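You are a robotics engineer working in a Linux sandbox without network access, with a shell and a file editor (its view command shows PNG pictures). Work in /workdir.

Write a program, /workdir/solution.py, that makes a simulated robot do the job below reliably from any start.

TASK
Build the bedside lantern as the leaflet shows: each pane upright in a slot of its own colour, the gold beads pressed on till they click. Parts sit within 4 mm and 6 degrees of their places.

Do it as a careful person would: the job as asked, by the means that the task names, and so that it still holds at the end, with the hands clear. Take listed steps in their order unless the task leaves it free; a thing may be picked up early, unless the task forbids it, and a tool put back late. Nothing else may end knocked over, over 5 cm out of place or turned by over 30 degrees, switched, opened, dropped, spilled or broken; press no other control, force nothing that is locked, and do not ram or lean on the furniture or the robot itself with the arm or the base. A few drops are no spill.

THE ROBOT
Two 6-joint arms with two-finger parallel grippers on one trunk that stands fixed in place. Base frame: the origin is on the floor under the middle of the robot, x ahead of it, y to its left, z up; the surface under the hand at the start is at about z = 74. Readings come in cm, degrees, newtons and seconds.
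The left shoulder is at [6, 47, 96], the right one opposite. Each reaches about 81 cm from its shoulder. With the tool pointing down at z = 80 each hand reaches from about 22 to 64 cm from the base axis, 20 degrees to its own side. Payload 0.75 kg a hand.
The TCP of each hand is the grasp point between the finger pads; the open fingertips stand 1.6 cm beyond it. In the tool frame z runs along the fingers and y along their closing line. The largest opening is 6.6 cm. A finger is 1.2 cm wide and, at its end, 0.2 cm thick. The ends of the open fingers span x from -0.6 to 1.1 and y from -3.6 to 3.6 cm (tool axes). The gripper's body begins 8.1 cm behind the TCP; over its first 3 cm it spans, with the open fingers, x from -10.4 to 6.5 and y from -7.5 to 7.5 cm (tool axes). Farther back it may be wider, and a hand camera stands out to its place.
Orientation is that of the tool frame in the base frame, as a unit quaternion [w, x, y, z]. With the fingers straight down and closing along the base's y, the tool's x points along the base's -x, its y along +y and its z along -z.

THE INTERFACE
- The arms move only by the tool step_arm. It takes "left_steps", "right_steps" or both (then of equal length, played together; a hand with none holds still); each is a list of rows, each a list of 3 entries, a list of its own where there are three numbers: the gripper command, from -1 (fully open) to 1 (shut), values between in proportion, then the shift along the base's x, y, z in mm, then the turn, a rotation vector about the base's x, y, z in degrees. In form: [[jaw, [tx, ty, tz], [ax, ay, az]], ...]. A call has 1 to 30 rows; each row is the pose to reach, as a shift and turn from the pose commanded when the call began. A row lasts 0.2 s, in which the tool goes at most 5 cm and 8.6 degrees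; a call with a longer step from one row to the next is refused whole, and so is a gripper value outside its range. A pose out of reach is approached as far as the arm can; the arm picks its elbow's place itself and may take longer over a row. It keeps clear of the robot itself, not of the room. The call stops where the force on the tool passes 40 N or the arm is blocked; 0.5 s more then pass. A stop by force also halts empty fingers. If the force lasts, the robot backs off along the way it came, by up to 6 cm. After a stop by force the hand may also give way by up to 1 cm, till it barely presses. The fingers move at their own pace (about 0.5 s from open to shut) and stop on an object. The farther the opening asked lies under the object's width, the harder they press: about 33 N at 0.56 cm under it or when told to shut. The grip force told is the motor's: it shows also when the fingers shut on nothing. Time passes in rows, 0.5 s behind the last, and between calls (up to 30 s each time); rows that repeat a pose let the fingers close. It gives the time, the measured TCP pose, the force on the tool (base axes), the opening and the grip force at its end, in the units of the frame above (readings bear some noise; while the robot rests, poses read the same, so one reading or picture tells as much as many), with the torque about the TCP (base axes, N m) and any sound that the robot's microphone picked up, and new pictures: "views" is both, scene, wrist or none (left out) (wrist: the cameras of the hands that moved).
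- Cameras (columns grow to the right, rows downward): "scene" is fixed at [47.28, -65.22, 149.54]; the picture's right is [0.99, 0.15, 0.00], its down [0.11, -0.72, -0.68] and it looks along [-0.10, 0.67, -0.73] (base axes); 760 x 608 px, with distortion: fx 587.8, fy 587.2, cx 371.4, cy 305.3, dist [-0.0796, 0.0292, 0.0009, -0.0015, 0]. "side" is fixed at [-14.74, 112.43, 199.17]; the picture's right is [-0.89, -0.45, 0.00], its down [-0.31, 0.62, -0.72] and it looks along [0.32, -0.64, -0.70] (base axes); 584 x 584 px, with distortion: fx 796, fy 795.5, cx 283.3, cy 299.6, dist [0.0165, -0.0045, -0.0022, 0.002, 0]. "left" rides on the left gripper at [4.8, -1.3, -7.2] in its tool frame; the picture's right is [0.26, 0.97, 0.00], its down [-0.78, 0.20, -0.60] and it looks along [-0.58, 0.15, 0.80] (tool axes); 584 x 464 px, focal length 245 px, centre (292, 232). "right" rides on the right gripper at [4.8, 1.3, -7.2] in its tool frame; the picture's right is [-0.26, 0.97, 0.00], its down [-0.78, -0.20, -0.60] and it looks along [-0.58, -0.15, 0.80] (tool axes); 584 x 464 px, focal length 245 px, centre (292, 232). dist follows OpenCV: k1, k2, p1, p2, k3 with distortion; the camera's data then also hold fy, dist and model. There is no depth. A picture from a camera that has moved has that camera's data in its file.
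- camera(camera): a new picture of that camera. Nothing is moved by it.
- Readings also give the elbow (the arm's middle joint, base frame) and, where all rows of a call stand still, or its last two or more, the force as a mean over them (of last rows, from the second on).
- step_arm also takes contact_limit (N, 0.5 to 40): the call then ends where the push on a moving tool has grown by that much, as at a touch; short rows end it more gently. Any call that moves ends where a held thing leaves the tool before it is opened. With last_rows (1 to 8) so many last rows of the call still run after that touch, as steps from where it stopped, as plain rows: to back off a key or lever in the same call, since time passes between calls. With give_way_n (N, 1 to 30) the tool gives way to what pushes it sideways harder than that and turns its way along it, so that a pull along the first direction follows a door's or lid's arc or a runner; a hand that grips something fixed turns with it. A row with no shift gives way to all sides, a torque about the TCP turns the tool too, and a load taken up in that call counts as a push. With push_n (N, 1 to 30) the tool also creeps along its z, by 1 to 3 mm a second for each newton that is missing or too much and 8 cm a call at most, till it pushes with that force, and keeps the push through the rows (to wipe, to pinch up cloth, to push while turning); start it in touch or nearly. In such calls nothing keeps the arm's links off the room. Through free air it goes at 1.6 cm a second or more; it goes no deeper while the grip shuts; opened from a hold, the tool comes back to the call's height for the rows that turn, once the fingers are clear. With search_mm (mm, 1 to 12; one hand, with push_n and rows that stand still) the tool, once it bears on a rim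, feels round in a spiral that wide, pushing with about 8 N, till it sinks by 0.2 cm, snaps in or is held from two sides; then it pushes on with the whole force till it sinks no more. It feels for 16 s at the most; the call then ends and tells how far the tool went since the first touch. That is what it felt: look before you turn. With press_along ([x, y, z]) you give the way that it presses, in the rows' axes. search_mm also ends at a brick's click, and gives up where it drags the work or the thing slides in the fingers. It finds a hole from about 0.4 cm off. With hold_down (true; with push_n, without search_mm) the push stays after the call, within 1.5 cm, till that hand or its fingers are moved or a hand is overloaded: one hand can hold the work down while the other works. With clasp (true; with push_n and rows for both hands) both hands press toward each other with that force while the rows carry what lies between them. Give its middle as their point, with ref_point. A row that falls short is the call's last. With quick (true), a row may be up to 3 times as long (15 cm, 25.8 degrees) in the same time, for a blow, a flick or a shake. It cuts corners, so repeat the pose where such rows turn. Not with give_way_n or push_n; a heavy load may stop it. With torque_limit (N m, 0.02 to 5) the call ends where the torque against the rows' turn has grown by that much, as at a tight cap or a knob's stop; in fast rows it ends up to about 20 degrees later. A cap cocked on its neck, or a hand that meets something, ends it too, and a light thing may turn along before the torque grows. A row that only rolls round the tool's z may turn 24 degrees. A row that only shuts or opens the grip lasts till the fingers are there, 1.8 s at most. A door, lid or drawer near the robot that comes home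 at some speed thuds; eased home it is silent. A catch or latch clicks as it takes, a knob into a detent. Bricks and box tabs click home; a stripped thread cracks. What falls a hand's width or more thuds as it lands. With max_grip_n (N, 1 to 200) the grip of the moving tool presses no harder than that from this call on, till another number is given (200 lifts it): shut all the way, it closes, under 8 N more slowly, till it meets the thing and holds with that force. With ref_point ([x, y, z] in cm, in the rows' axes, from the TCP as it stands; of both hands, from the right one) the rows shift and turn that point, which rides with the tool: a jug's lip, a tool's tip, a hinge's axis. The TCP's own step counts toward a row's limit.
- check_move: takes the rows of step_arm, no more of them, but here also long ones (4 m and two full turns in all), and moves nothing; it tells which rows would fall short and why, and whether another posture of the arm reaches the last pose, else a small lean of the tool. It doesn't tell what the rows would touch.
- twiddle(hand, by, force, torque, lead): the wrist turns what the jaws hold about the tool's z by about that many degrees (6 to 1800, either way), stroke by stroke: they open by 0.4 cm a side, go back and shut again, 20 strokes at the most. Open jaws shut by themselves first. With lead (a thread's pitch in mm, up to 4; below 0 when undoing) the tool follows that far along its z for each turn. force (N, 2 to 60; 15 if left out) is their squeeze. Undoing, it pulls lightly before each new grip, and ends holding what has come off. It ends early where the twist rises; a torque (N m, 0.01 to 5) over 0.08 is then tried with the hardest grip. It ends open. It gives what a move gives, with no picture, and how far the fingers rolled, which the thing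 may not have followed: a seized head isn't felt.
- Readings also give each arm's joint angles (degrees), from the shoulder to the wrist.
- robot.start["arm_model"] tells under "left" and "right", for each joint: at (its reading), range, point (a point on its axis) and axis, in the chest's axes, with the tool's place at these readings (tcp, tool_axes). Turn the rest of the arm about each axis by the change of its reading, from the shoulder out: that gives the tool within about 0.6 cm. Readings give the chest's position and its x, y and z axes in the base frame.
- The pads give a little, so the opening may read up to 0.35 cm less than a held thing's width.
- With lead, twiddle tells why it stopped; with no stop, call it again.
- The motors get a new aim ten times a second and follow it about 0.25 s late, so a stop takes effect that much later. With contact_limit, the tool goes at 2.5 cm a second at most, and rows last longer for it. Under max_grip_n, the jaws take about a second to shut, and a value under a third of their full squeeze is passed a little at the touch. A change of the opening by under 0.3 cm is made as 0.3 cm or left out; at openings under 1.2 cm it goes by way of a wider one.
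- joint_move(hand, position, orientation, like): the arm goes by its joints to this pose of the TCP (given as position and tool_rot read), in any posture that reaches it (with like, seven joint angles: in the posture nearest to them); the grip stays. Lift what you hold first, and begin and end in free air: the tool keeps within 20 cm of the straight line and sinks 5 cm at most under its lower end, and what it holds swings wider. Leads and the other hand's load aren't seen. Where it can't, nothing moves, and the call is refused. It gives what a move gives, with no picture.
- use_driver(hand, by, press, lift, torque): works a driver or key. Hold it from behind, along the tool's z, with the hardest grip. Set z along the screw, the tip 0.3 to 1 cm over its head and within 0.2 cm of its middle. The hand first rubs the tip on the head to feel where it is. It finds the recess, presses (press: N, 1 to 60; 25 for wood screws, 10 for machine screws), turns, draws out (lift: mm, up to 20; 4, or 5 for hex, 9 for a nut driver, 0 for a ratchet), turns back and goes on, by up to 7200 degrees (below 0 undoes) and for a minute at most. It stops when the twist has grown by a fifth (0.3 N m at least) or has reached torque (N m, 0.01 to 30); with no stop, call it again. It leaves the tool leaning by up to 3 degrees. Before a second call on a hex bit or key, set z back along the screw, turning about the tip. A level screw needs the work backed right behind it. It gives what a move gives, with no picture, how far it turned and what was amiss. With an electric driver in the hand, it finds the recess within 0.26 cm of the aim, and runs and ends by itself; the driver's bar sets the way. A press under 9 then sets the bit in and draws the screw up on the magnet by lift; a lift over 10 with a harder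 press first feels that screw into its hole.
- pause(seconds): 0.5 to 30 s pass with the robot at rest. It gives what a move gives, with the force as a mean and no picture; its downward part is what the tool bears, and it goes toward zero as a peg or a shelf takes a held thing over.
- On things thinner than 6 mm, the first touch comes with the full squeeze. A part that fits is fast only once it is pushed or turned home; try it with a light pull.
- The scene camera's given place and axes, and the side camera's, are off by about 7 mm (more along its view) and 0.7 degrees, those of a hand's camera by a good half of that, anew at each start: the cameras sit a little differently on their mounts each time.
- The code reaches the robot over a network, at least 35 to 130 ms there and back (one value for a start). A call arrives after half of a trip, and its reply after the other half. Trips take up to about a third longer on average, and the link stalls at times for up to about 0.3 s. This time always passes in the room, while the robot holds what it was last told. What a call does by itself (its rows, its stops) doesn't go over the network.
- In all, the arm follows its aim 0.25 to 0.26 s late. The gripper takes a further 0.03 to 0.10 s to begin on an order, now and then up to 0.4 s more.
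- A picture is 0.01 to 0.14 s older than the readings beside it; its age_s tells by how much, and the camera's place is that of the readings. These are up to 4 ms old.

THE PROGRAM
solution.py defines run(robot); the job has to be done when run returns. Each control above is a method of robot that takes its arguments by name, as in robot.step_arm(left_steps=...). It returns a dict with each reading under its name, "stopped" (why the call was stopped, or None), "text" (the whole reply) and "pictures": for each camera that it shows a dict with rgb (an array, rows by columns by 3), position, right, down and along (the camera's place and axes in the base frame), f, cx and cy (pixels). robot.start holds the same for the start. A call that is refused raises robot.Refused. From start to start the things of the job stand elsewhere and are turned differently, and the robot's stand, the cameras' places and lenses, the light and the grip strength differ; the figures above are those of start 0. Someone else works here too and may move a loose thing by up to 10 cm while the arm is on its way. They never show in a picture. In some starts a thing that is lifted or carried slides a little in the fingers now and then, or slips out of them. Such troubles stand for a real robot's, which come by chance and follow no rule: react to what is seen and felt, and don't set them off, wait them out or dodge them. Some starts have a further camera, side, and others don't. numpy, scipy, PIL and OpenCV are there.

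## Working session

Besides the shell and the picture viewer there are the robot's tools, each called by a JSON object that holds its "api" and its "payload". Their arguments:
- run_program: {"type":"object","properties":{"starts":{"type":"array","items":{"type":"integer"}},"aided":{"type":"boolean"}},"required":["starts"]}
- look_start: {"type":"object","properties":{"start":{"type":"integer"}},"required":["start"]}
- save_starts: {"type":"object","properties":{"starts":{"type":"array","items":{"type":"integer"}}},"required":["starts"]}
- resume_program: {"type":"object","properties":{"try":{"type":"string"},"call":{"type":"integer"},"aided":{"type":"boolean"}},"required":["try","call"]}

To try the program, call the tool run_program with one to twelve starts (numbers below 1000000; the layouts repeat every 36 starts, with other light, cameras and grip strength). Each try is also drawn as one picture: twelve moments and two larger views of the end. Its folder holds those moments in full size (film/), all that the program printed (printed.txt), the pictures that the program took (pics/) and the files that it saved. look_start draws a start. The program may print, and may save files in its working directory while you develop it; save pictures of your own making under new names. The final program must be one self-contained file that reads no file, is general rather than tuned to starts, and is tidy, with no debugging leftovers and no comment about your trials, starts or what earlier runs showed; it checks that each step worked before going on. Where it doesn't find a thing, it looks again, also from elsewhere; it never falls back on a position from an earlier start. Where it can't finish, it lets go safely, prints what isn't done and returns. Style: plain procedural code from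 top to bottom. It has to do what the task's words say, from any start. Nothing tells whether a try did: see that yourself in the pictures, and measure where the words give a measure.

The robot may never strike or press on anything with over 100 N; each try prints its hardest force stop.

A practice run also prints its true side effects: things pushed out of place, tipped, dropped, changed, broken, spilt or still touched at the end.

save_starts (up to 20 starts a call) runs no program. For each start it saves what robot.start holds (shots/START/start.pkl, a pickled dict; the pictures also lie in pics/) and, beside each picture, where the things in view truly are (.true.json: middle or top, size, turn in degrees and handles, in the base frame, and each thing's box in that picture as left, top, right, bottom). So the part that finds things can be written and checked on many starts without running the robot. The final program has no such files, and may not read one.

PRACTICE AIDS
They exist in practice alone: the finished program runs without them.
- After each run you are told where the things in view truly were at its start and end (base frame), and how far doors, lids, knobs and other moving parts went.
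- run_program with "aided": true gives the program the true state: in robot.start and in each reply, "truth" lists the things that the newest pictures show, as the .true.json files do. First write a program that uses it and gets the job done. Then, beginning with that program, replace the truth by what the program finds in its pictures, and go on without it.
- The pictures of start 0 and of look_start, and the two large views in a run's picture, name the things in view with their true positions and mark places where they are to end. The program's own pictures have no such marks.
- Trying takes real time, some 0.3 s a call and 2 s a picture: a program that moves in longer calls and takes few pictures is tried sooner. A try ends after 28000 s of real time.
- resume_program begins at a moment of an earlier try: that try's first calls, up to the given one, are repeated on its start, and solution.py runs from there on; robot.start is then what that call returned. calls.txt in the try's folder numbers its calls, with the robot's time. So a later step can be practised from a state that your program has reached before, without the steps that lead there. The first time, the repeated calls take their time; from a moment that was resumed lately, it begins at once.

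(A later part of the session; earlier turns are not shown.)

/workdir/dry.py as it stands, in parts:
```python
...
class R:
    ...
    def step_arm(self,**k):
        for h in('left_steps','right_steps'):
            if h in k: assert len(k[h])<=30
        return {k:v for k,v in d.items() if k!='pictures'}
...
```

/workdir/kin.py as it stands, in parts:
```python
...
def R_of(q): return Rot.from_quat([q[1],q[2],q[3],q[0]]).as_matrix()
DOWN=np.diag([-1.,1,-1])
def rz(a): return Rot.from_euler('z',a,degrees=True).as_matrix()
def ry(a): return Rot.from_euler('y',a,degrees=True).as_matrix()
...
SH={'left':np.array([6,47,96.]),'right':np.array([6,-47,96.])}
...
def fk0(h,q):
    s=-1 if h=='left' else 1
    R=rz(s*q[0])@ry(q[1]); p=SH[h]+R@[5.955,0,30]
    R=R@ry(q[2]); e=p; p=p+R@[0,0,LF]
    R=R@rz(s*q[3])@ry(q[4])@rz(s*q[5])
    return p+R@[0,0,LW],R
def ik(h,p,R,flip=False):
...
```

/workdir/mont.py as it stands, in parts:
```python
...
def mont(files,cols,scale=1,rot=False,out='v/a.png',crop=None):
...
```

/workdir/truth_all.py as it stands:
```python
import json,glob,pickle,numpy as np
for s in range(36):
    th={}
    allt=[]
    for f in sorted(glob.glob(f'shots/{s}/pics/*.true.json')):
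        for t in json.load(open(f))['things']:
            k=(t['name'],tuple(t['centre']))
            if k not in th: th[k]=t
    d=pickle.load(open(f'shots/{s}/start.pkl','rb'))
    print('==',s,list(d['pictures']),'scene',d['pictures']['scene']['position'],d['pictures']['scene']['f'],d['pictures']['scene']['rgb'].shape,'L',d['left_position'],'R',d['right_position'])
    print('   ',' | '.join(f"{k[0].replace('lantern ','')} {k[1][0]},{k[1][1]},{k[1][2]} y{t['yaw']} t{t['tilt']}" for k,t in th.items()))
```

View /workdir/v/a.png

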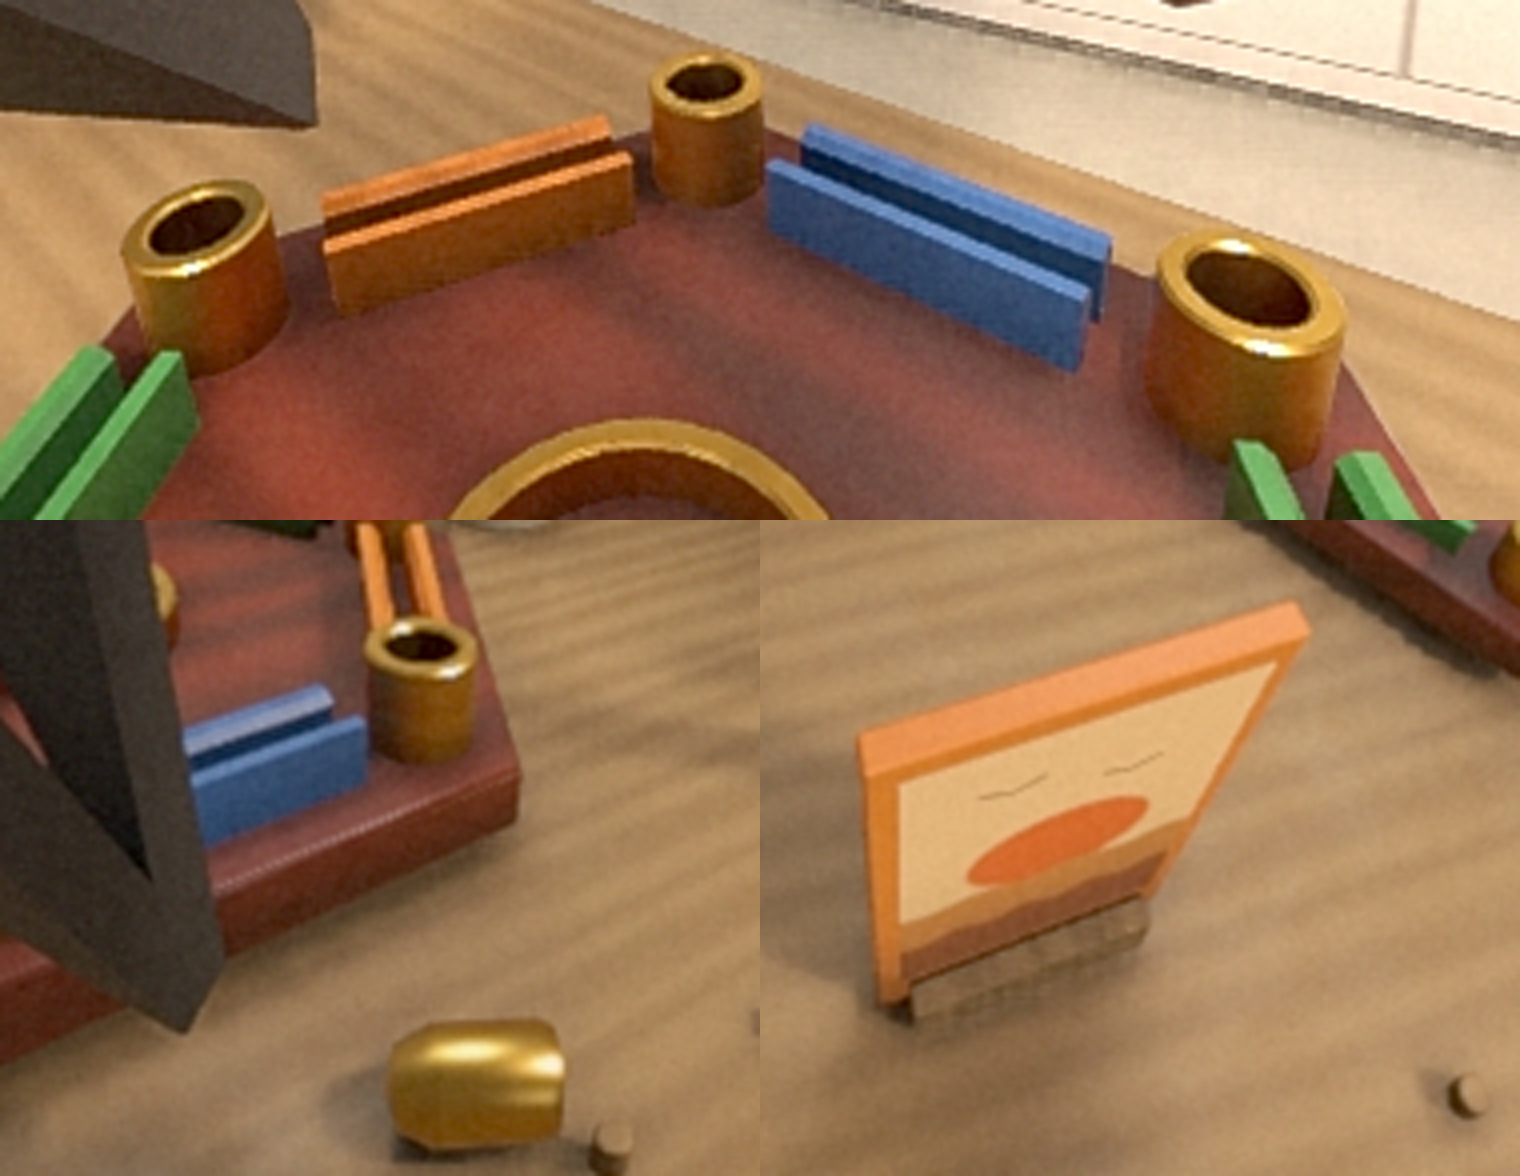

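```bash
cd /workdir; cat > ex3.py <<'E'
import pickle
def run(robot):
    st=robot.start
    cmd={h:[np.array(st[h+'_position']),DOWN.copy()] for h in('left','right')}
    log=[]
    def rows_for(h,qs):
        p0,R0=cmd[h]; rows=[]
        for q in qs:
            p,R=fk0(h,q)
            rows.append([-1,list((p-p0)*10),list(Rot.from_matrix(R@R0.T).as_rotvec(degrees=True))])
        cmd[h]=[p,R]
        return rows
    def play(tag,ql,qr):
        r=robot.step_arm(left_steps=rows_for('left',ql),right_steps=rows_for('right',qr))
        r={k:v for k,v in r.items() if k not in('pictures','truth')}
        log.append((tag,ql[-1],qr[-1],r))
    def T(h,p,tilt,roll=0):
        az=np.degrees(np.arctan2(p[1]-SH[h][1],p[0]-6))
        return rz(az)@ry(-tilt)@DOWN@rz(roll)
    rng=np.random.default_rng(0)
    for k,(pl,pr,tl,tr) in enumerate([([40,30,97],[42,-25,97],10,10),([56,15,96],[57,-14,96],35,40)]):
        a={'left':ik('left',pl,T('left',pl,tl)),'right':ik('right',pr,T('right',pr,tr))}
        for h,p,t in(('left',pl,tl),('right',pr,tr)):
            q=Rot.from_matrix(T(h,p,t)).as_quat()
            r=robot.joint_move(hand=h,position=p,orientation=[q[3],q[0],q[1],q[2]])
            print(r['text'][:0],h,np.round(np.array(r[h+'_position'])-p,2),np.round(np.delete(r[h+'_joint angles'],2)-a[h],2))
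            cmd[h]=[np.array(p,float),T(h,p,t)]
        seq=list(np.arange(0,2.6,.25))+list(np.arange(2.25,-2.6,-.25))+list(np.arange(-2.25,0.1,.25))
        for s in seq: play(('stair',k),[a['left']+s],[a['right']+s])
        for i in range(2):
            r=robot.pause(seconds=10); log.append((('pause',k),a['left'],a['right'],{k:v for k,v in r.items() if k not in('pictures','truth')}))
        for i in range(6):
            d=rng.uniform(-1,1,6)
            amp=[(-1)**j*2.0*(1-j/14) for j in range(14) for _ in range(1+i%2)]+[0]
            play(('dither%d'%(1+i%2),k),[a['left']+d+s for s in amp],[a['right']+d+s for s in amp])
        for n in(1,3,8,20):
            for s in(3,-3):
                q0=[log[-1][1],log[-1][2]]
                play(('ramp%d'%n,k),[q0[0]+(a['left']+s*.5-q0[0])*(j+1)/n for j in range(n)],[q0[1]+(a['right']+s*.5-q0[1])*(j+1)/n for j in range(n)]) if n>1 or s>0 else None
    pickle.dump(log,open('log.pkl','wb'))
    print(log[-1][3]['text'])
E
cat kin.py ex3.py > solution.py
```

```text
(no output)
```

{"api": "run_program", "payload": {"starts": [0,1]}}

```text
start 0: the program crashed; ended at 58 s after 46 calls; force stops 0; side effects: none; picture: runs/006_start0/film.png
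truly, at the start (base frame, cm): lantern plinth middle [51.5, 3.0, 76.5], turned -90.0 degrees; electric candle middle [55.8, -11.8, 78.0], turned 30.0 degrees; lantern post middle [38.5, -12.0, 81.7], turned -90.0 degrees; lantern post middle [38.5, -16.4, 81.7], turned -90.0 degrees; lantern post middle [38.5, -20.8, 81.7], turned -90.0 degrees; lantern post middle [38.5, -25.2, 81.7], turned -90.0 degrees; lantern post middle [38.5, -29.6, 81.7], turned -90.0 degrees; lantern post middle [38.5, -34.0, 81.7], turned -90.0 degrees; green pane middle [41.8, 39.0, 80.4], turned -90.0 degrees; blue pane middle [41.8, 30.0, 80.4], turned -90.0 degrees; orange pane middle [41.8, 21.0, 80.4], turned -90.0 degrees; green pane middle [56.8, 30.0, 80.4], turned -90.0 degrees; blue pane middle [56.8, 21.0, 80.4], turned -90.0 degrees; orange pane middle [56.8, 39.0, 80.4], turned -90.0 degrees; lantern roof middle [56.7, -28.8, 77.4], turned -178.0 degrees; gold bead middle [32.6, 23.6, 75.4], turned 2.0 degrees
truly, at the end (base frame, cm): lantern plinth middle [51.5, 3.0, 76.5], turned -90.0 degrees; electric candle middle [55.8, -11.8, 78.0], turned 30.0 degrees; lantern post middle [38.5, -12.0, 81.7], turned -90.0 degrees; lantern post middle [38.5, -16.4, 81.7], turned -90.0 degrees; lantern post middle [38.5, -20.8, 81.7], turned -90.0 degrees; lantern post middle [38.5, -25.2, 81.7], turned -90.0 degrees; lantern post middle [38.5, -29.6, 81.7], turned -90.0 degrees; lantern post middle [38.5, -34.0, 81.7], turned -90.0 degrees; green pane middle [41.8, 39.0, 80.4], turned -90.0 degrees; blue pane middle [41.8, 30.0, 80.4], turned -90.0 degrees; orange pane middle [41.8, 21.0, 80.4], turned -90.0 degrees; green pane middle [56.8, 30.0, 80.4], turned -90.0 degrees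; blue pane middle [56.8, 21.0, 80.4], turned -90.0 degrees; orange pane middle [56.8, 39.0, 80.4], turned -90.0 degrees; lantern roof middle [56.7, -28.8, 77.4], turned -178.0 degrees; gold bead middle [32.6, 23.6, 75.4], turned 2.0 degrees
 left [-0.12 -0.09 -0.92] [ 0.23  1.56 -0.25 -0.    0.6   0.3 ]
 right [-0.02  0.01 -1.14] [-0.03  1.77 -0.28  0.2   0.52  0.1 ]
Traceback (most recent call last):
  File "solution.py", line 74, in run
    play(('dither%d'%(1+i%2),k),[a['left']+d+s for s in amp],[a['right']+d+s for s in amp])
    ~~~~^^^^^^^^^^^^^^^^^^^^^^^^^^^^^^^^^^^^^^^^^^^^^^^^^^^^^^^^^^^^^^^^^^^^^^^^^^^^^^^^^^^
  File "solution.py", line 53, in play
    r=robot.step_arm(left_steps=rows_for('left',ql),right_steps=rows_for('right',qr))
Refused: row 2 steps farther than a row can; nothing moved

start 1: the program crashed; ended at 58 s after 46 calls; force stops 0; side effects: none; picture: runs/006_start1/film.png
truly, at the start (base frame, cm): lantern plinth middle [51.0, 3.6, 76.5], turned -91.0 degrees; electric candle middle [54.7, -15.4, 78.0], turned 102.0 degrees; lantern post middle [37.7, -11.1, 81.7], turned -91.0 degrees; lantern post middle [37.6, -15.5, 81.7], turned -91.0 degrees; lantern post middle [37.6, -19.9, 81.7], turned -91.0 degrees; lantern post middle [37.5, -24.3, 81.7], turned -91.0 degrees; lantern post middle [37.4, -28.7, 81.7], turned -91.0 degrees; lantern post middle [37.3, -33.1, 81.7], turned -91.0 degrees; green pane middle [42.0, 39.8, 80.4], turned -91.0 degrees; blue pane middle [41.8, 30.8, 80.4], turned -91.0 degrees; orange pane middle [41.7, 21.8, 80.4], turned -91.0 degrees; green pane middle [56.8, 30.5, 80.4], turned -91.0 degrees; blue pane middle [56.6, 21.5, 80.4], turned -91.0 degrees; orange pane middle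 [57.0, 39.5, 80.4], turned -91.0 degrees; lantern roof middle [55.6, -29.9, 77.4], turned 94.0 degrees; gold bead middle [47.4, 25.4, 75.4], turned -65.0 degrees
truly, at the end (base frame, cm): lantern plinth middle [51.0, 3.6, 76.5], turned -91.0 degrees; electric candle middle [54.7, -15.4, 78.0], turned 102.0 degrees; lantern post middle [37.7, -11.1, 81.7], turned -91.0 degrees; lantern post middle [37.6, -15.5, 81.7], turned -91.0 degrees; lantern post middle [37.6, -19.9, 81.7], turned -91.0 degrees; lantern post middle [37.5, -24.3, 81.7], turned -91.0 degrees; lantern post middle [37.4, -28.7, 81.7], turned -91.0 degrees; lantern post middle [37.3, -33.1, 81.7], turned -91.0 degrees; green pane middle [42.0, 39.8, 80.4], turned -91.0 degrees; blue pane middle [41.8, 30.8, 80.4], turned -91.0 degrees; orange pane middle [41.7, 21.8, 80.4], turned -91.0 degrees; green pane middle [56.8, 30.5, 80.4], turned -91.0 degrees; blue pane middle [56.6, 21.5, 80.4], turned -91.0 degrees; orange pane middle [57.0, 39.5, 80.4], turned -91.0 degrees; lantern roof middle [55.6, -29.9, 77.4], turned 94.0 degrees; gold bead middle [47.4, 25.4, 75.4], turned -65.0 degrees
 left [-0.03  0.16 -0.92] [-0.17  1.46 -0.15 -0.    0.6   0.3 ]
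 right [-0.06  0.02 -1.16] [-0.03  1.67 -0.08  0.2   0.32  0.1 ]
Traceback (most recent call last):
  File "solution.py", line 74, in run
    play(('dither%d'%(1+i%2),k),[a['left']+d+s for s in amp],[a['right']+d+s for s in amp])
    ~~~~^^^^^^^^^^^^^^^^^^^^^^^^^^^^^^^^^^^^^^^^^^^^^^^^^^^^^^^^^^^^^^^^^^^^^^^^^^^^^^^^^^^
  File "solution.py", line 53, in play
    r=robot.step_arm(left_steps=rows_for('left',ql),right_steps=rows_for('right',qr))
Refused: row 2 steps farther than a row can; nothing moved
```

```bash
cd /workdir; sed -i 's/amp=\[(-1)\*\*j\*2.0\*(1-j\/14) for/amp=[(-1)**j*np.array([.9,1.4,-1.3,1.5,1.5,-1.5])*(1-j\/14) for/; s/for n in(1,3,8,20)/for n in(3,8,20)/' ex3.py; sed -i 's/    pickle.dump(log,open(.log.pkl.,.wb.))/        pickle.dump(log,open("log.pkl","wb"))/; s/    print(log\[-1\]\[3\]\[.text.\])//' ex3.py; cat kin.py ex3.py > solution.py
```

```text
(no output)
```

{"api": "run_program", "payload": {"starts": [1], "aided": true}}

```text
start 1: the program ran to its end; ended at 208 s after 114 calls; force stops 0; side effects: none; picture: runs/007_start1/film.png
truly, at the start (base frame, cm): lantern plinth middle [51.0, 3.6, 76.5], turned -91.0 degrees; electric candle middle [54.7, -15.4, 78.0], turned 102.0 degrees; lantern post middle [37.7, -11.1, 81.7], turned -91.0 degrees; lantern post middle [37.6, -15.5, 81.7], turned -91.0 degrees; lantern post middle [37.6, -19.9, 81.7], turned -91.0 degrees; lantern post middle [37.5, -24.3, 81.7], turned -91.0 degrees; lantern post middle [37.4, -28.7, 81.7], turned -91.0 degrees; lantern post middle [37.3, -33.1, 81.7], turned -91.0 degrees; green pane middle [42.0, 39.8, 80.4], turned -91.0 degrees; blue pane middle [41.8, 30.8, 80.4], turned -91.0 degrees; orange pane middle [41.7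, 21.8, 80.4], turned -91.0 degrees; green pane middle [56.8, 30.5, 80.4], turned -91.0 degrees; blue pane middle [56.6, 21.5, 80.4], turned -91.0 degrees; orange pane middle [57.0, 39.5, 80.4], turned -91.0 degrees; lantern roof middle [55.6, -29.9, 77.4], turned 94.0 degrees; gold bead middle [47.4, 25.4, 75.4], turned -65.0 degrees
truly, at the end (base frame, cm): lantern plinth middle [51.0, 3.6, 76.5], turned -91.0 degrees; electric candle middle [54.7, -15.4, 78.0], turned 102.0 degrees; lantern post middle [37.7, -11.1, 81.7], turned -91.0 degrees; lantern post middle [37.6, -15.5, 81.7], turned -91.0 degrees; lantern post middle [37.6, -19.9, 81.7], turned -91.0 degrees; lantern post middle [37.5, -24.3, 81.7], turned -91.0 degrees; lantern post middle [37.4, -28.7, 81.7], turned -91.0 degrees; lantern post middle [37.3, -33.1, 81.7], turned -91.0 degrees; green pane middle [42.0, 39.8, 80.4], turned -91.0 degrees; blue pane middle [41.8, 30.8, 80.4], turned -91.0 degrees; orange pane middle [41.7, 21.8, 80.4], turned -91.0 degrees; green pane middle [56.8, 30.5, 80.4], turned -91.0 degrees; blue pane middle [56.6, 21.5, 80.4], turned -91.0 degrees; orange pane middle [57.0, 39.5, 80.4], turned -91.0 degrees; lantern roof middle [55.6, -29.9, 77.4], turned 94.0 degrees; gold bead middle [47.4, 25.4, 75.4], turned -65.0 degrees
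 left [-0.01  0.13 -0.9 ] [-0.27  1.46 -0.15  0.1   0.5   0.  ]
 right [-0.06  0.02 -1.18] [-0.03  1.67 -0.08  0.2   0.32  0.1 ]
 left [-0.47  0.34 -1.08] [-0.02  0.24  0.92  0.1   0.64 -0.4 ]
 right [-0.39 -0.39 -1.13] [-0.11  0.36  0.79  0.1   0.66 -0.4 ]
```

```bash
cd /workdir; python3 -c "import matplotlib; print(matplotlib.__version__)"; python3 -c "
from kin import *
import pickle,glob
np.set_printoptions(linewidth=200,suppress=True,precision=2)
log=pickle.load(open(sorted(glob.glob('runs/*start1/log.pkl'))[-1],'rb'))
for i,(tag,ql,qr,r) in enumerate(log):
    if tag[1]==0 and tag[0]=='stair': continue
    e=[ik(h,r[h+'_position'],R_of(r[h+'_tool_rot']))-q for h,q in(('left',ql),('right',qr))]
    if tag[0]=='stair' and (24<i%55<30 or 34<i%55): continue
    print(tag,'%.2f'%ql[0],e[0],e[1],r['right_contact_force'])
"
```

```text
('pause', 0) 26.57 [-0.24  0.24  0.15  0.09 -0.18 -0.16] [-0.2   0.18  0.22 -0.06 -0.15 -0.56] [1.1, 0.1, 1.9]
('pause', 0) 26.57 [-0.24  0.24  0.15  0.09 -0.18 -0.16] [-0.21  0.18  0.23 -0.05 -0.15 -0.58] [1.5, 0.1, 1.7]
('dither1', 0) 26.84 [ 0.04  0.79  0.34 -0.01  0.16 -0.14] [ 0.02  1.15  0.37  0.03  0.05 -0.19] [1.8, 1.4, -0.7]
('dither2', 0) 26.78 [ 0.05  0.8   0.4   0.05  0.01 -0.04] [ 0.04  0.84  0.58  0.04  0.04 -0.13] [0.6, 0.3, 0.1]
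('dither1', 0) 27.28 [-0.01  0.73  0.44 -0.07  0.01 -0.05] [ 0.09  0.93  0.7  -0.11 -0.04  0.17] [-0.7, 0.6, -2.3]
('dither2', 0) 26.16 [-0.04  0.66  0.61  0.13 -0.04 -0.13] [ 0.17  0.82  0.47 -0.21 -0.05  0.05] [0.4, -0.2, 0.3]
('dither1', 0) 26.80 [-0.05  0.68  0.48  0.01  0.17  0.21] [-0.04  0.89  0.37  0.09  0.17  0.02] [1.4, 0.7, -0.2]
('dither2', 0) 26.94 [-0.11  0.82  0.22  0.06  0.21 -0.28] [ 0.04  0.75  0.38 -0.23 -0.06  0.09] [-0.8, 0.0, -0.6]
('ramp3', 0) 28.07 [-0.24  0.05  0.1   0.03 -0.22 -0.34] [-0.08  0.11  0.09 -0.23 -0.21 -0.12] [0.3, -0.1, 1.4]
('ramp3', 0) 25.07 [0.05 1.43 0.67 0.07 0.59 0.2 ] [0.32 1.66 0.75 0.13 0.43 0.63] [1.0, 0.2, -2.4]
('ramp8', 0) 28.07 [-0.08  0.09  0.18 -0.1  -0.32 -0.24] [-0.33  0.2  -0.01  0.08 -0.15 -0.62] [-0.6, 0.5, 2.1]
('ramp8', 0) 25.07 [ 0.1   1.21  0.87 -0.01  0.28  0.17] [ 0.2   1.79  0.67  0.28  0.13 -0.02] [1.8, 1.8, -1.5]
('ramp20', 0) 28.07 [-0.01  0.02  0.14 -0.21 -0.08  0.1 ] [-0.24  0.06  0.13  0.14 -0.31 -0.19] [0.1, 0.2, 1.7]
('ramp20', 0) 25.07 [-0.    1.35  0.78  0.3   0.29 -0.05] [0.07 1.7  0.67 0.04 0.27 0.05] [1.3, 1.5, -2.7]
('stair', 1) 32.62 [-0.07  0.41  0.8   0.24  0.47 -0.44] [-0.13  0.42  0.76  0.11  0.63 -0.37] [-6.2, -3.7, 0.0]
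('stair', 1) 32.87 [-0.22  0.32  0.43 -0.02  0.13 -0.36] [-0.18  0.41  0.51  0.29  0.13 -0.43] [-4.0, -3.5, 0.5]
('stair', 1) 33.12 [-0.1   0.22  0.48 -0.02 -0.32 -0.23] [-0.11  0.29  0.25  0.07  0.02 -0.11] [0.2, -1.2, 3.2]
('stair', 1) 33.37 [-0.22  0.22  0.42 -0.06 -0.22 -0.41] [-0.18  0.23  0.34 -0.13 -0.33  0.09] [0.3, -0.2, 1.9]
('stair', 1) 33.62 [-0.15  0.24  0.31 -0.14 -0.21 -0.36] [-0.17  0.32  0.05 -0.14  0.27  0.06] [-1.1, -0.1, 0.6]
('stair', 1) 33.87 [-0.13  0.22  0.41 -0.28 -0.26 -0.35] [-0.12  0.12  0.28 -0.3  -0.11  0.08] [1.1, 0.3, 2.5]
('stair', 1) 34.12 [-0.1   0.32  0.26 -0.28 -0.24  0.09] [-0.07  0.49  0.03 -0.5   0.2   0.19] [-0.6, -1.2, 0.6]
('stair', 1) 34.37 [-0.07  0.26  0.6  -0.5  -0.34  0.16] [-0.15  0.29  0.14 -0.33 -0.08 -0.13] [0.6, 0.5, 2.2]
('stair', 1) 34.62 [-0.14  0.34  0.27 -0.49 -0.19  0.13] [-0.22  0.2   0.26  0.   -0.14 -0.51] [-0.1, 0.2, 1.5]
('stair', 1) 34.87 [-0.17  0.37  0.3  -0.28 -0.04 -0.1 ] [-0.11  0.39  0.11 -0.24  0.35 -0.15] [-2.2, -0.7, 1.5]
('stair', 1) 35.12 [-0.22  0.25  0.69 -0.03 -0.35 -0.28] [-0.23  0.26  0.46  0.05 -0.01 -0.45] [-1.8, -1.8, 1.8]
('stair', 1) 34.87 [0.02 0.58 0.75 0.17 0.26 0.  ] [0.04 0.51 0.71 0.17 0.13 0.03] [0.6, -0.9, 1.1]
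('stair', 1) 34.62 [0.14 0.87 0.8  0.31 0.22 0.16] [ 0.14  0.86  0.74  0.25  0.46 -0.03] [-2.2, -1.7, -1.0]
('stair', 1) 34.37 [ 0.19  1.05  0.73 -0.15  0.33  0.32] [ 0.08  1.07  0.74  0.38  0.59 -0.04] [-1.3, -0.3, -0.8]
('stair', 1) 34.12 [-0.02  1.37  0.61  0.36  0.66 -0.17] [ 0.2   1.37  0.9   0.12  0.43 -0.01] [-1.2, -0.5, -1.2]
('stair', 1) 33.87 [ 0.19  1.61  0.7   0.12  0.38 -0.1 ] [ 0.06  1.6   0.77  0.18  0.33 -0.09] [-0.1, -0.3, -1.8]
('stair', 1) 33.62 [ 0.17  1.86  0.82  0.1   0.4  -0.11] [ 0.04  1.84  0.79  0.71  0.45 -0.33] [-0.2, -0.5, -3.1]
('stair', 1) 33.37 [ 0.31  2.1   0.76 -0.23  0.36  0.45] [ 0.18  2.09  0.76 -0.05  0.46  0.17] [1.9, 0.7, -2.9]
('stair', 1) 33.12 [ 0.08  2.16  0.4   0.22  0.48 -0.08] [-0.03  2.25  0.87  0.36  0.25 -0.22] [1.7, 0.5, -3.8]
('stair', 1) 32.87 [ 0.09  2.24  0.52  0.37  0.6  -0.19] [ 0.21  2.25  0.76  0.09  0.38 -0.09] [1.4, 1.0, -3.6]
('stair', 1) 32.62 [-0.03  2.17  0.6   0.44  0.47 -0.39] [ 0.08  2.15  1.02  0.58  0.14 -0.44] [2.3, 2.0, -3.6]
('stair', 1) 32.37 [ 0.22  2.17  0.81  0.08  0.05 -0.12] [ 0.1   2.06  1.17  0.55  0.06 -0.31] [1.1, 0.8, -3.6]
('stair', 1) 32.12 [ 0.08  2.13  0.7   0.3   0.27 -0.05] [ 0.2   2.19  0.79  0.45  0.41 -0.32] [1.1, 1.4, -2.8]
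('stair', 1) 31.87 [0.18 2.1  0.97 0.05 0.03 0.27] [ 0.28  2.22  0.76 -0.21  0.47  0.27] [1.6, 0.5, -3.2]
('stair', 1) 31.62 [0.07 2.01 0.93 0.07 0.13 0.08] [ 0.07  2.18  0.8  -0.08  0.34  0.19] [1.7, 1.0, -2.8]
('stair', 1) 30.12 [ 0.24  2.13  0.72 -0.03  0.57  0.23] [ 0.11  2.    0.88  0.38  0.5  -0.15] [1.4, 0.8, -3.2]
('stair', 1) 30.37 [-0.08  1.78  0.49  0.05  0.09 -0.31] [-0.05  1.68  0.68 -0.15  0.02 -0.04] [4.0, 2.0, -1.5]
('stair', 1) 30.62 [-0.19  1.5   0.44 -0.06  0.33 -0.2 ] [ 0.02  1.44  0.59 -0.69 -0.05  0.52] [3.4, 1.4, -1.2]
('stair', 1) 30.87 [-0.07  1.25  0.29 -0.27  0.03  0.16] [-0.13  1.19  0.33 -0.14 -0.04 -0.11] [3.1, 1.1, -0.7]
('stair', 1) 31.12 [-0.02  0.96  0.43 -0.38 -0.27  0.18] [-0.1   0.94  0.41 -0.24 -0.31 -0.14] [3.8, 2.0, 0.6]
('pause', 1) 32.62 [-0.03  0.49  0.32 -0.38 -0.18  0.33] [-0.13  0.21  0.34 -0.15  0.28 -0.19] [-2.3, -1.2, 0.4]
('pause', 1) 32.62 [-0.03  0.5   0.33 -0.38 -0.19  0.33] [-0.13  0.22  0.35 -0.15  0.26 -0.19] [-1.9, -1.6, 0.1]
('dither1', 1) 32.59 [ 0.08  1.02  0.63  0.07  0.13 -0.41] [ 0.01  0.88  0.57 -0.16 -0.21  0.07] [-1.0, 0.5, -0.1]
('dither2', 1) 32.81 [-0.03  1.05  0.73  0.06  0.13 -0.15] [-0.04  1.16  0.3   0.31  0.01 -0.49] [5.0, 3.4, 0.7]
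('dither1', 1) 31.79 [ 0.04  0.76  0.62 -0.19 -0.13  0.01] [-0.09  0.79  0.79  0.4   0.22 -0.57] [-3.8, -2.4, -2.9]
('dither2', 1) 32.29 [-0.13  1.18  0.65  0.54  0.12 -0.67] [ 0.18  1.19  0.77 -0.13  0.26  0.33] [-1.4, -1.4, -1.8]
('dither1', 1) 32.43 [ 0.01  1.03  0.73  0.04 -0.2   0.06] [ 0.01  1.11  0.49  0.    0.31 -0.08] [-1.8, -1.5, -1.0]
('dither2', 1) 32.02 [-0.02  1.54  0.77  0.23  0.15 -0.13] [-0.07  1.12  0.39  0.4   0.26 -0.23] [1.8, 1.8, -0.2]
('ramp3', 1) 34.12 [-0.01  0.77  0.21 -0.52 -0.35  0.21] [-0.16  0.52 -0.17 -0.35  0.13  0.  ] [0.3, 0.9, 1.2]
('ramp3', 1) 31.12 [ 0.22  2.18  0.67 -0.22  0.58  0.57] [ 0.2   2.24  0.89 -0.2   0.48  0.58] [1.1, 0.1, -3.2]
('ramp8', 1) 34.12 [-0.14  0.42  0.   -0.37  0.06  0.11] [-0.08  0.25  0.29 -0.23  0.02 -0.26] [-0.3, 0.4, 2.0]
('ramp8', 1) 31.12 [ 0.31  2.07  0.42 -0.36  0.6   0.58] [ 0.13  2.12  1.05 -0.    0.31  0.11] [1.2, 1.3, -3.0]
('ramp20', 1) 34.12 [-0.14  0.32  0.26 -0.25 -0.14  0.15] [ 0.01  0.33  0.26 -0.47  0.11  0.4 ] [-3.2, -1.5, 0.5]
('ramp20', 1) 31.12 [ 0.17  2.16  0.72 -0.1   0.43  0.19] [ 0.08  2.22  0.73  0.57  0.59 -0.42] [2.5, 1.5, -3.4]Traceback (most recent call last):
  File "<string>", line 1, in <module>
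    import matplotlib; print(matplotlib.__version__)
    ^^^^^^^^^^^^^^^^^
ModuleNotFoundError: No module named 'matplotlib'
```

```bash
cd /workdir
cat > mo.py <<'E'
import pickle
CAMP={'left':np.array([4.8,-1.3,-7.2]),'right':np.array([4.8,1.3,-7.2])}
CMD={}; JAW={'left':-1,'right':-1}; LOG=[]; LAST={}
def T(h,p,tilt,roll=0,daz=0):
    az=np.degrees(np.arctan2(p[1]-SH[h][1],p[0]-6))+daz
    return rz(az)@ry(-tilt)@DOWN@rz(roll)
def qof(h): return ik(h,LAST[h+'_position'],R_of(LAST[h+'_tool_rot']))
def note(tag,h,r):
    LAST.update(r); LOG.append((tag,h,{k:np.array(v) for k,v in CMD.items()},r))
def sync(robot,h,p,R):
    q=Rot.from_matrix(R).as_quat()
    r=robot.joint_move(hand=h,position=list(map(float,p)),orientation=[q[3],q[0],q[1],q[2]])
    CMD[h]=ik(h,p,R); note('sync',h,r)
def play(robot,h,qs,jaw=None,views=None,tag='',**kw):
    if jaw is not None: JAW[h]=jaw
    for i in range(0,len(qs),30):
        p0,R0=fk0(h,CMD[h]); rows=[]
        for q in qs[i:i+30]:
            p,R=fk0(h,q); rows.append([JAW[h],list((p-p0)*10),list(Rot.from_matrix(R@R0.T).as_rotvec(degrees=True))])
        k=dict(kw); k[h+'_steps']=rows
        if views and i+30>=len(qs): k['views']=views
        r=robot.step_arm(**k); CMD[h]=q; note(tag,h,r)
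        if r['stopped'] or 'out of reach' in r['text']: print('STOP',tag,r['stopped'],[l for l in r['text'].split('\n') if 'reach' in l])
    return r
BIAS=np.array([0,1.0,.5,0,.15,0]); DEAD=np.array([.13,.85,.25,.18,.25,.2])
def go(robot,h,p,R,jaw=None,views=None,line=False,settle=0,tag='go',step=3):
    q1=ik(h,p,R); assert q1 is not None,(h,p)
    q0=qof(h); p0,R0=fk0(h,q0)
    rv=Rot.from_matrix(R@R0.T).as_rotvec()
    n=int(max(np.linalg.norm(p-p0)/step,np.degrees(np.linalg.norm(rv))/5,np.abs(q1-q0).max()/5))+2
    qs=[]; prev=q0; off=CMD[h]-q0
    for i in range(1,n+1):
        t=i/n
        q=ik(h,p0+(p-p0)*t,Rot.from_rotvec(rv*t).as_matrix()@R0) if line else q0+(q1-q0)*t
        s=np.clip((q-prev)/0.1,-1,1); off=off+np.abs(s)*(-BIAS+np.sign(s)*DEAD-off); prev=q
        qs.append(q+off)
    r=play(robot,h,qs,jaw,views if not settle else None,tag)
    for k in range(settle):
        e=q1-qof(h); off=CMD[h]-q1
        s=np.abs(e)>.08
        want=-BIAS+np.sign(e)*DEAD
        new=np.where(e>0,np.maximum(want,off+e),np.minimum(want,off+e))
        r=play(robot,h,[q1+np.where(s,new,off)],None,views if k==settle-1 else None,tag+'_s')
    return r
def grip(robot,h,jaw,**kw): return play(robot,h,[CMD[h]]*3,jaw,tag='grip',**kw)
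def snap(robot,c,tag='snap'):
    r=robot.camera(camera=c); LOG.append((tag,c,{k:np.array(v) for k,v in CMD.items()},r)); return r
def begin(robot):
    LAST.update(robot.start); LOG.append(('start',None,{},robot.start))
    for h,s in(('left',1),('right',-1)):
        p=np.array([34,38*s,106.]); sync(robot,h,p,T(h,p,10))
def save(): pickle.dump(LOG,open('log.pkl','wb'))
E
cat > ex4.py <<'E'
def run(robot):
    begin(robot)
    tr=robot.start['truth']; P=np.array(tr[0]['centre']); P[2]=77
    rng=np.random.default_rng(1)
    for h,s in(('left',1),('right',-1)):
        n=0
        while n<16:
            p=P+[rng.uniform(-18,6),rng.uniform(-10,10),rng.uniform(16,26)]
            R=T(h,p,rng.uniform(-5,45),rng.uniform(-120,120) if n%2 else rng.uniform(-30,30),rng.uniform(-50,50))
            q=ik(h,p,R)
            if q is None or q[2]<30 or q[4]<15 or q[4]>115 or abs(q[5])>150 or abs(q[3])>80: continue
            c=p+R@CAMP[h]; d=R.T@(P-c); d/=np.linalg.norm(d)
            if d@[-.25,0,.968]<.975: continue
            if (p+R@[-10.4,0,-8.1])[2]<95 or (p+R@[6.5,0,-8.1])[2]<95: continue
            go(robot,h,p,R,views='wrist',tag='cal'); n+=1
        p=np.array([34,38*s,106.]); go(robot,h,p,T(h,p,10))
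    for h in('left','right'):
        for j in(-.5,0,.5,.85,1,-1): grip(robot,h,j,views='wrist')
    save()
E
cat kin.py mo.py ex4.py > solution.py
```

```text
(no output)
```

{"api": "run_program", "payload": {"starts": [0,4,14], "aided": true}}

```text
start 0: the program ran to its end; ended at 157 s after 48 calls; force stops 0; side effects: none; picture: runs/008_start0/film.png
truly, at the start (base frame, cm): lantern plinth middle [51.5, 3.0, 76.5], turned -90.0 degrees; electric candle middle [55.8, -11.8, 78.0], turned 30.0 degrees; lantern post middle [38.5, -12.0, 81.7], turned -90.0 degrees; lantern post middle [38.5, -16.4, 81.7], turned -90.0 degrees; lantern post middle [38.5, -20.8, 81.7], turned -90.0 degrees; lantern post middle [38.5, -25.2, 81.7], turned -90.0 degrees; lantern post middle [38.5, -29.6, 81.7], turned -90.0 degrees; lantern post middle [38.5, -34.0, 81.7], turned -90.0 degrees; green pane middle [41.8, 39.0, 80.4], turned -90.0 degrees; blue pane middle [41.8, 30.0, 80.4], turned -90.0 degrees; orange pane middle [41.8, 21.0, 80.4], turned -90.0 degrees; green pane middle [56.8, 30.0, 80.4], turned -90.0 degrees; blue pane middle [56.8, 21.0, 80.4], turned -90.0 degrees; orange pane middle [56.8, 39.0, 80.4], turned -90.0 degrees; lantern roof middle [56.7, -28.8, 77.4], turned -178.0 degrees; gold bead middle [32.6, 23.6, 75.4], turned 2.0 degrees
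truly, at the end (base frame, cm): lantern plinth middle [51.5, 3.0, 76.5], turned -90.0 degrees; electric candle middle [55.8, -11.8, 78.0], turned 30.0 degrees; lantern post middle [38.5, -12.0, 81.7], turned -90.0 degrees; lantern post middle [38.5, -16.4, 81.7], turned -90.0 degrees; lantern post middle [38.5, -20.8, 81.7], turned -90.0 degrees; lantern post middle [38.5, -25.2, 81.7], turned -90.0 degrees; lantern post middle [38.5, -29.6, 81.7], turned -90.0 degrees; lantern post middle [38.5, -34.0, 81.7], turned -90.0 degrees; green pane middle [41.8, 39.0, 80.4], turned -90.0 degrees; blue pane middle [41.8, 30.0, 80.4], turned -90.0 degrees; orange pane middle [41.8, 21.0, 80.4], turned -90.0 degrees; green pane middle [56.8, 30.0, 80.4], turned -90.0 degrees; blue pane middle [56.8, 21.0, 80.4], turned -90.0 degrees; orange pane middle [56.8, 39.0, 80.4], turned -90.0 degrees; lantern roof middle [56.7, -28.8, 77.4], turned -178.0 degrees; gold bead middle [32.6, 23.6, 75.4], turned 2.0 degrees

start 4: the program ran to its end; ended at 168 s after 53 calls; force stops 0; side effects: none; picture: runs/008_start4/film.png
truly, at the start (base frame, cm): lantern plinth middle [46.5, -2.0, 76.5], turned -90.0 degrees; electric candle middle [56.8, -18.8, 78.0], turned 77.0 degrees; lantern post middle [33.5, -17.0, 81.7], turned -90.0 degrees; lantern post middle [33.5, -21.4, 81.7], turned -90.0 degrees; lantern post middle [33.5, -25.8, 81.7], turned -90.0 degrees; lantern post middle [33.5, -30.2, 81.7], turned -90.0 degrees; lantern post middle [33.5, -34.6, 81.7], turned -90.0 degrees; lantern post middle [33.5, -39.0, 81.7], turned -90.0 degrees; green pane middle [36.8, 34.0, 80.4], turned -90.0 degrees; blue pane middle [36.8, 25.0, 80.4],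 turned -90.0 degrees; orange pane middle [36.8, 16.0, 80.4], turned -90.0 degrees; green pane middle [51.8, 25.0, 80.4], turned -90.0 degrees; blue pane middle [51.8, 16.0, 80.4], turned -90.0 degrees; orange pane middle [51.8, 34.0, 80.4], turned -90.0 degrees; lantern roof middle [51.5, -34.6, 77.4], turned 97.0 degrees; gold bead middle [35.0, 5.1, 75.4], turned 26.0 degrees
truly, at the end (base frame, cm): lantern plinth middle [46.5, -2.0, 76.5], turned -90.0 degrees; electric candle middle [56.8, -18.8, 78.0], turned 77.0 degrees; lantern post middle [33.5, -17.0, 81.7], turned -90.0 degrees; lantern post middle [33.5, -21.4, 81.7], turned -90.0 degrees; lantern post middle [33.5, -25.8, 81.7], turned -90.0 degrees; lantern post middle [33.5, -30.2, 81.7], turned -90.0 degrees; lantern post middle [33.5, -34.6, 81.7], turned -90.0 degrees; lantern post middle [33.5, -39.0, 81.7], turned -90.0 degrees; green pane middle [36.8, 34.0, 80.4], turned -90.0 degrees; blue pane middle [36.8, 25.0, 80.4], turned -90.0 degrees; orange pane middle [36.8, 16.0, 80.4], turned -90.0 degrees; green pane middle [51.8, 25.0, 80.4], turned -90.0 degrees; blue pane middle [51.8, 16.0, 80.4], turned -90.0 degrees; orange pane middle [51.8, 34.0, 80.4], turned -90.0 degrees; lantern roof middle [51.5, -34.6, 77.4], turned 97.0 degrees; gold bead middle [35.0, 5.1, 75.4], turned 26.0 degrees

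start 14: the program ran to its end; ended at 145 s after 49 calls; force stops 0; side effects: none; picture: runs/008_start14/film.png
truly, at the start (base frame, cm): lantern plinth middle [46.5, 3.0, 76.5], turned -90.0 degrees; electric candle middle [49.4, -10.6, 78.0], turned -77.0 degrees; lantern post middle [33.5, -12.0, 81.7], turned -90.0 degrees; lantern post middle [33.5, -16.4, 81.7], turned -90.0 degrees; lantern post middle [33.5, -20.8, 81.7], turned -90.0 degrees; lantern post middle [33.5, -25.2, 81.7], turned -90.0 degrees; lantern post middle [33.5, -29.6, 81.7], turned -90.0 degrees; lantern post middle [33.5, -34.0, 81.7], turned -90.0 degrees; green pane middle [36.8, 39.0, 80.4], turned -90.0 degrees; blue pane middle [36.8, 30.0, 80.4], turned -90.0 degrees; orange pane middle [36.8, 21.0, 80.4], turned -90.0 degrees; green pane middle [51.8, 30.0, 80.4], turned -90.0 degrees; blue pane middle [51.8, 21.0, 80.4], turned -90.0 degrees; orange pane middle [51.8, 39.0, 80.4], turned -90.0 degrees; lantern roof middle [50.9, -31.2, 77.4], turned -159.0 degrees; gold bead middle [41.3, 32.3, 75.4], turned 70.0 degrees
truly, at the end (base frame, cm): lantern plinth middle [46.5, 3.0, 76.5], turned -90.0 degrees; electric candle middle [49.4, -10.6, 78.0], turned -77.0 degrees; lantern post middle [33.5, -12.0, 81.7], turned -90.0 degrees; lantern post middle [33.5, -16.4, 81.7], turned -90.0 degrees; lantern post middle [33.5, -20.8, 81.7], turned -90.0 degrees; lantern post middle [33.5, -25.2, 81.7], turned -90.0 degrees; lantern post middle [33.5, -29.6, 81.7], turned -90.0 degrees; lantern post middle [33.5, -34.0, 81.7], turned -90.0 degrees; green pane middle [36.8, 39.0, 80.4], turned -90.0 degrees; blue pane middle [36.8, 30.0, 80.4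], turned -90.0 degrees; orange pane middle [36.8, 21.0, 80.4], turned -90.0 degrees; green pane middle [51.8, 30.0, 80.4], turned -90.0 degrees; blue pane middle [51.8, 21.0, 80.4], turned -90.0 degrees; orange pane middle [51.8, 39.0, 80.4], turned -90.0 degrees; lantern roof middle [50.9, -31.2, 77.4], turned -159.0 degrees; gold bead middle [41.3, 32.3, 75.4], turned 70.0 degrees
```

```bash
cd /workdir; ls runs; ls -la --time-style=full-iso runs/008*/log.pkl runs/008*/film.png runs/008*/solution.py
```

```text
002_start1
004_start0
005_start0
006_start0
006_start1
007_start1
008_start0
008_start14
008_start4
-rw-r--r-- 1 agent agent  1257729 1970-01-01 00:00:00.000000000 +0000 runs/008_start0/film.png
-rw-r--r-- 1 agent agent 40038888 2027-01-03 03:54:05.959504576 +0000 runs/008_start0/log.pkl
-rw-r--r-- 1 agent agent     5423 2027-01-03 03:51:37.169979171 +0000 runs/008_start0/solution.py
-rw-r--r-- 1 agent agent  1186150 1970-01-01 00:00:00.000000000 +0000 runs/008_start14/film.png
-rw-r--r-- 1 agent agent 40043173 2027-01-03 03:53:59.619504345 +0000 runs/008_start14/log.pkl
-rw-r--r-- 1 agent agent     5423 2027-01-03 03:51:40.063186609 +0000 runs/008_start14/solution.py
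-rw-r--r-- 1 agent agent  1233244 1970-01-01 00:00:00.000000000 +0000 runs/008_start4/film.png
-rw-r--r-- 1 agent agent 40060826 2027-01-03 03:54:14.579504891 +0000 runs/008_start4/log.pkl
-rw-r--r-- 1 agent agent     5423 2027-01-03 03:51:39.687783421 +0000 runs/008_start4/solution.py
```

```bash
cd /workdir; df -h . | tail -1; python3 -c "
import glob,mont
f=[]
for s in (0,4,14):
    g=sorted(glob.glob(f'runs/008_start{s}/pics/*_left.png'))[1:4]+sorted(glob.glob(f'runs/008_start{s}/pics/*_right.png'))[1:3]
    f+=g
mont.mont(f,5,0.6)
"
```

```text
/dev/vda        252G  1.9G   80G   3% /
```

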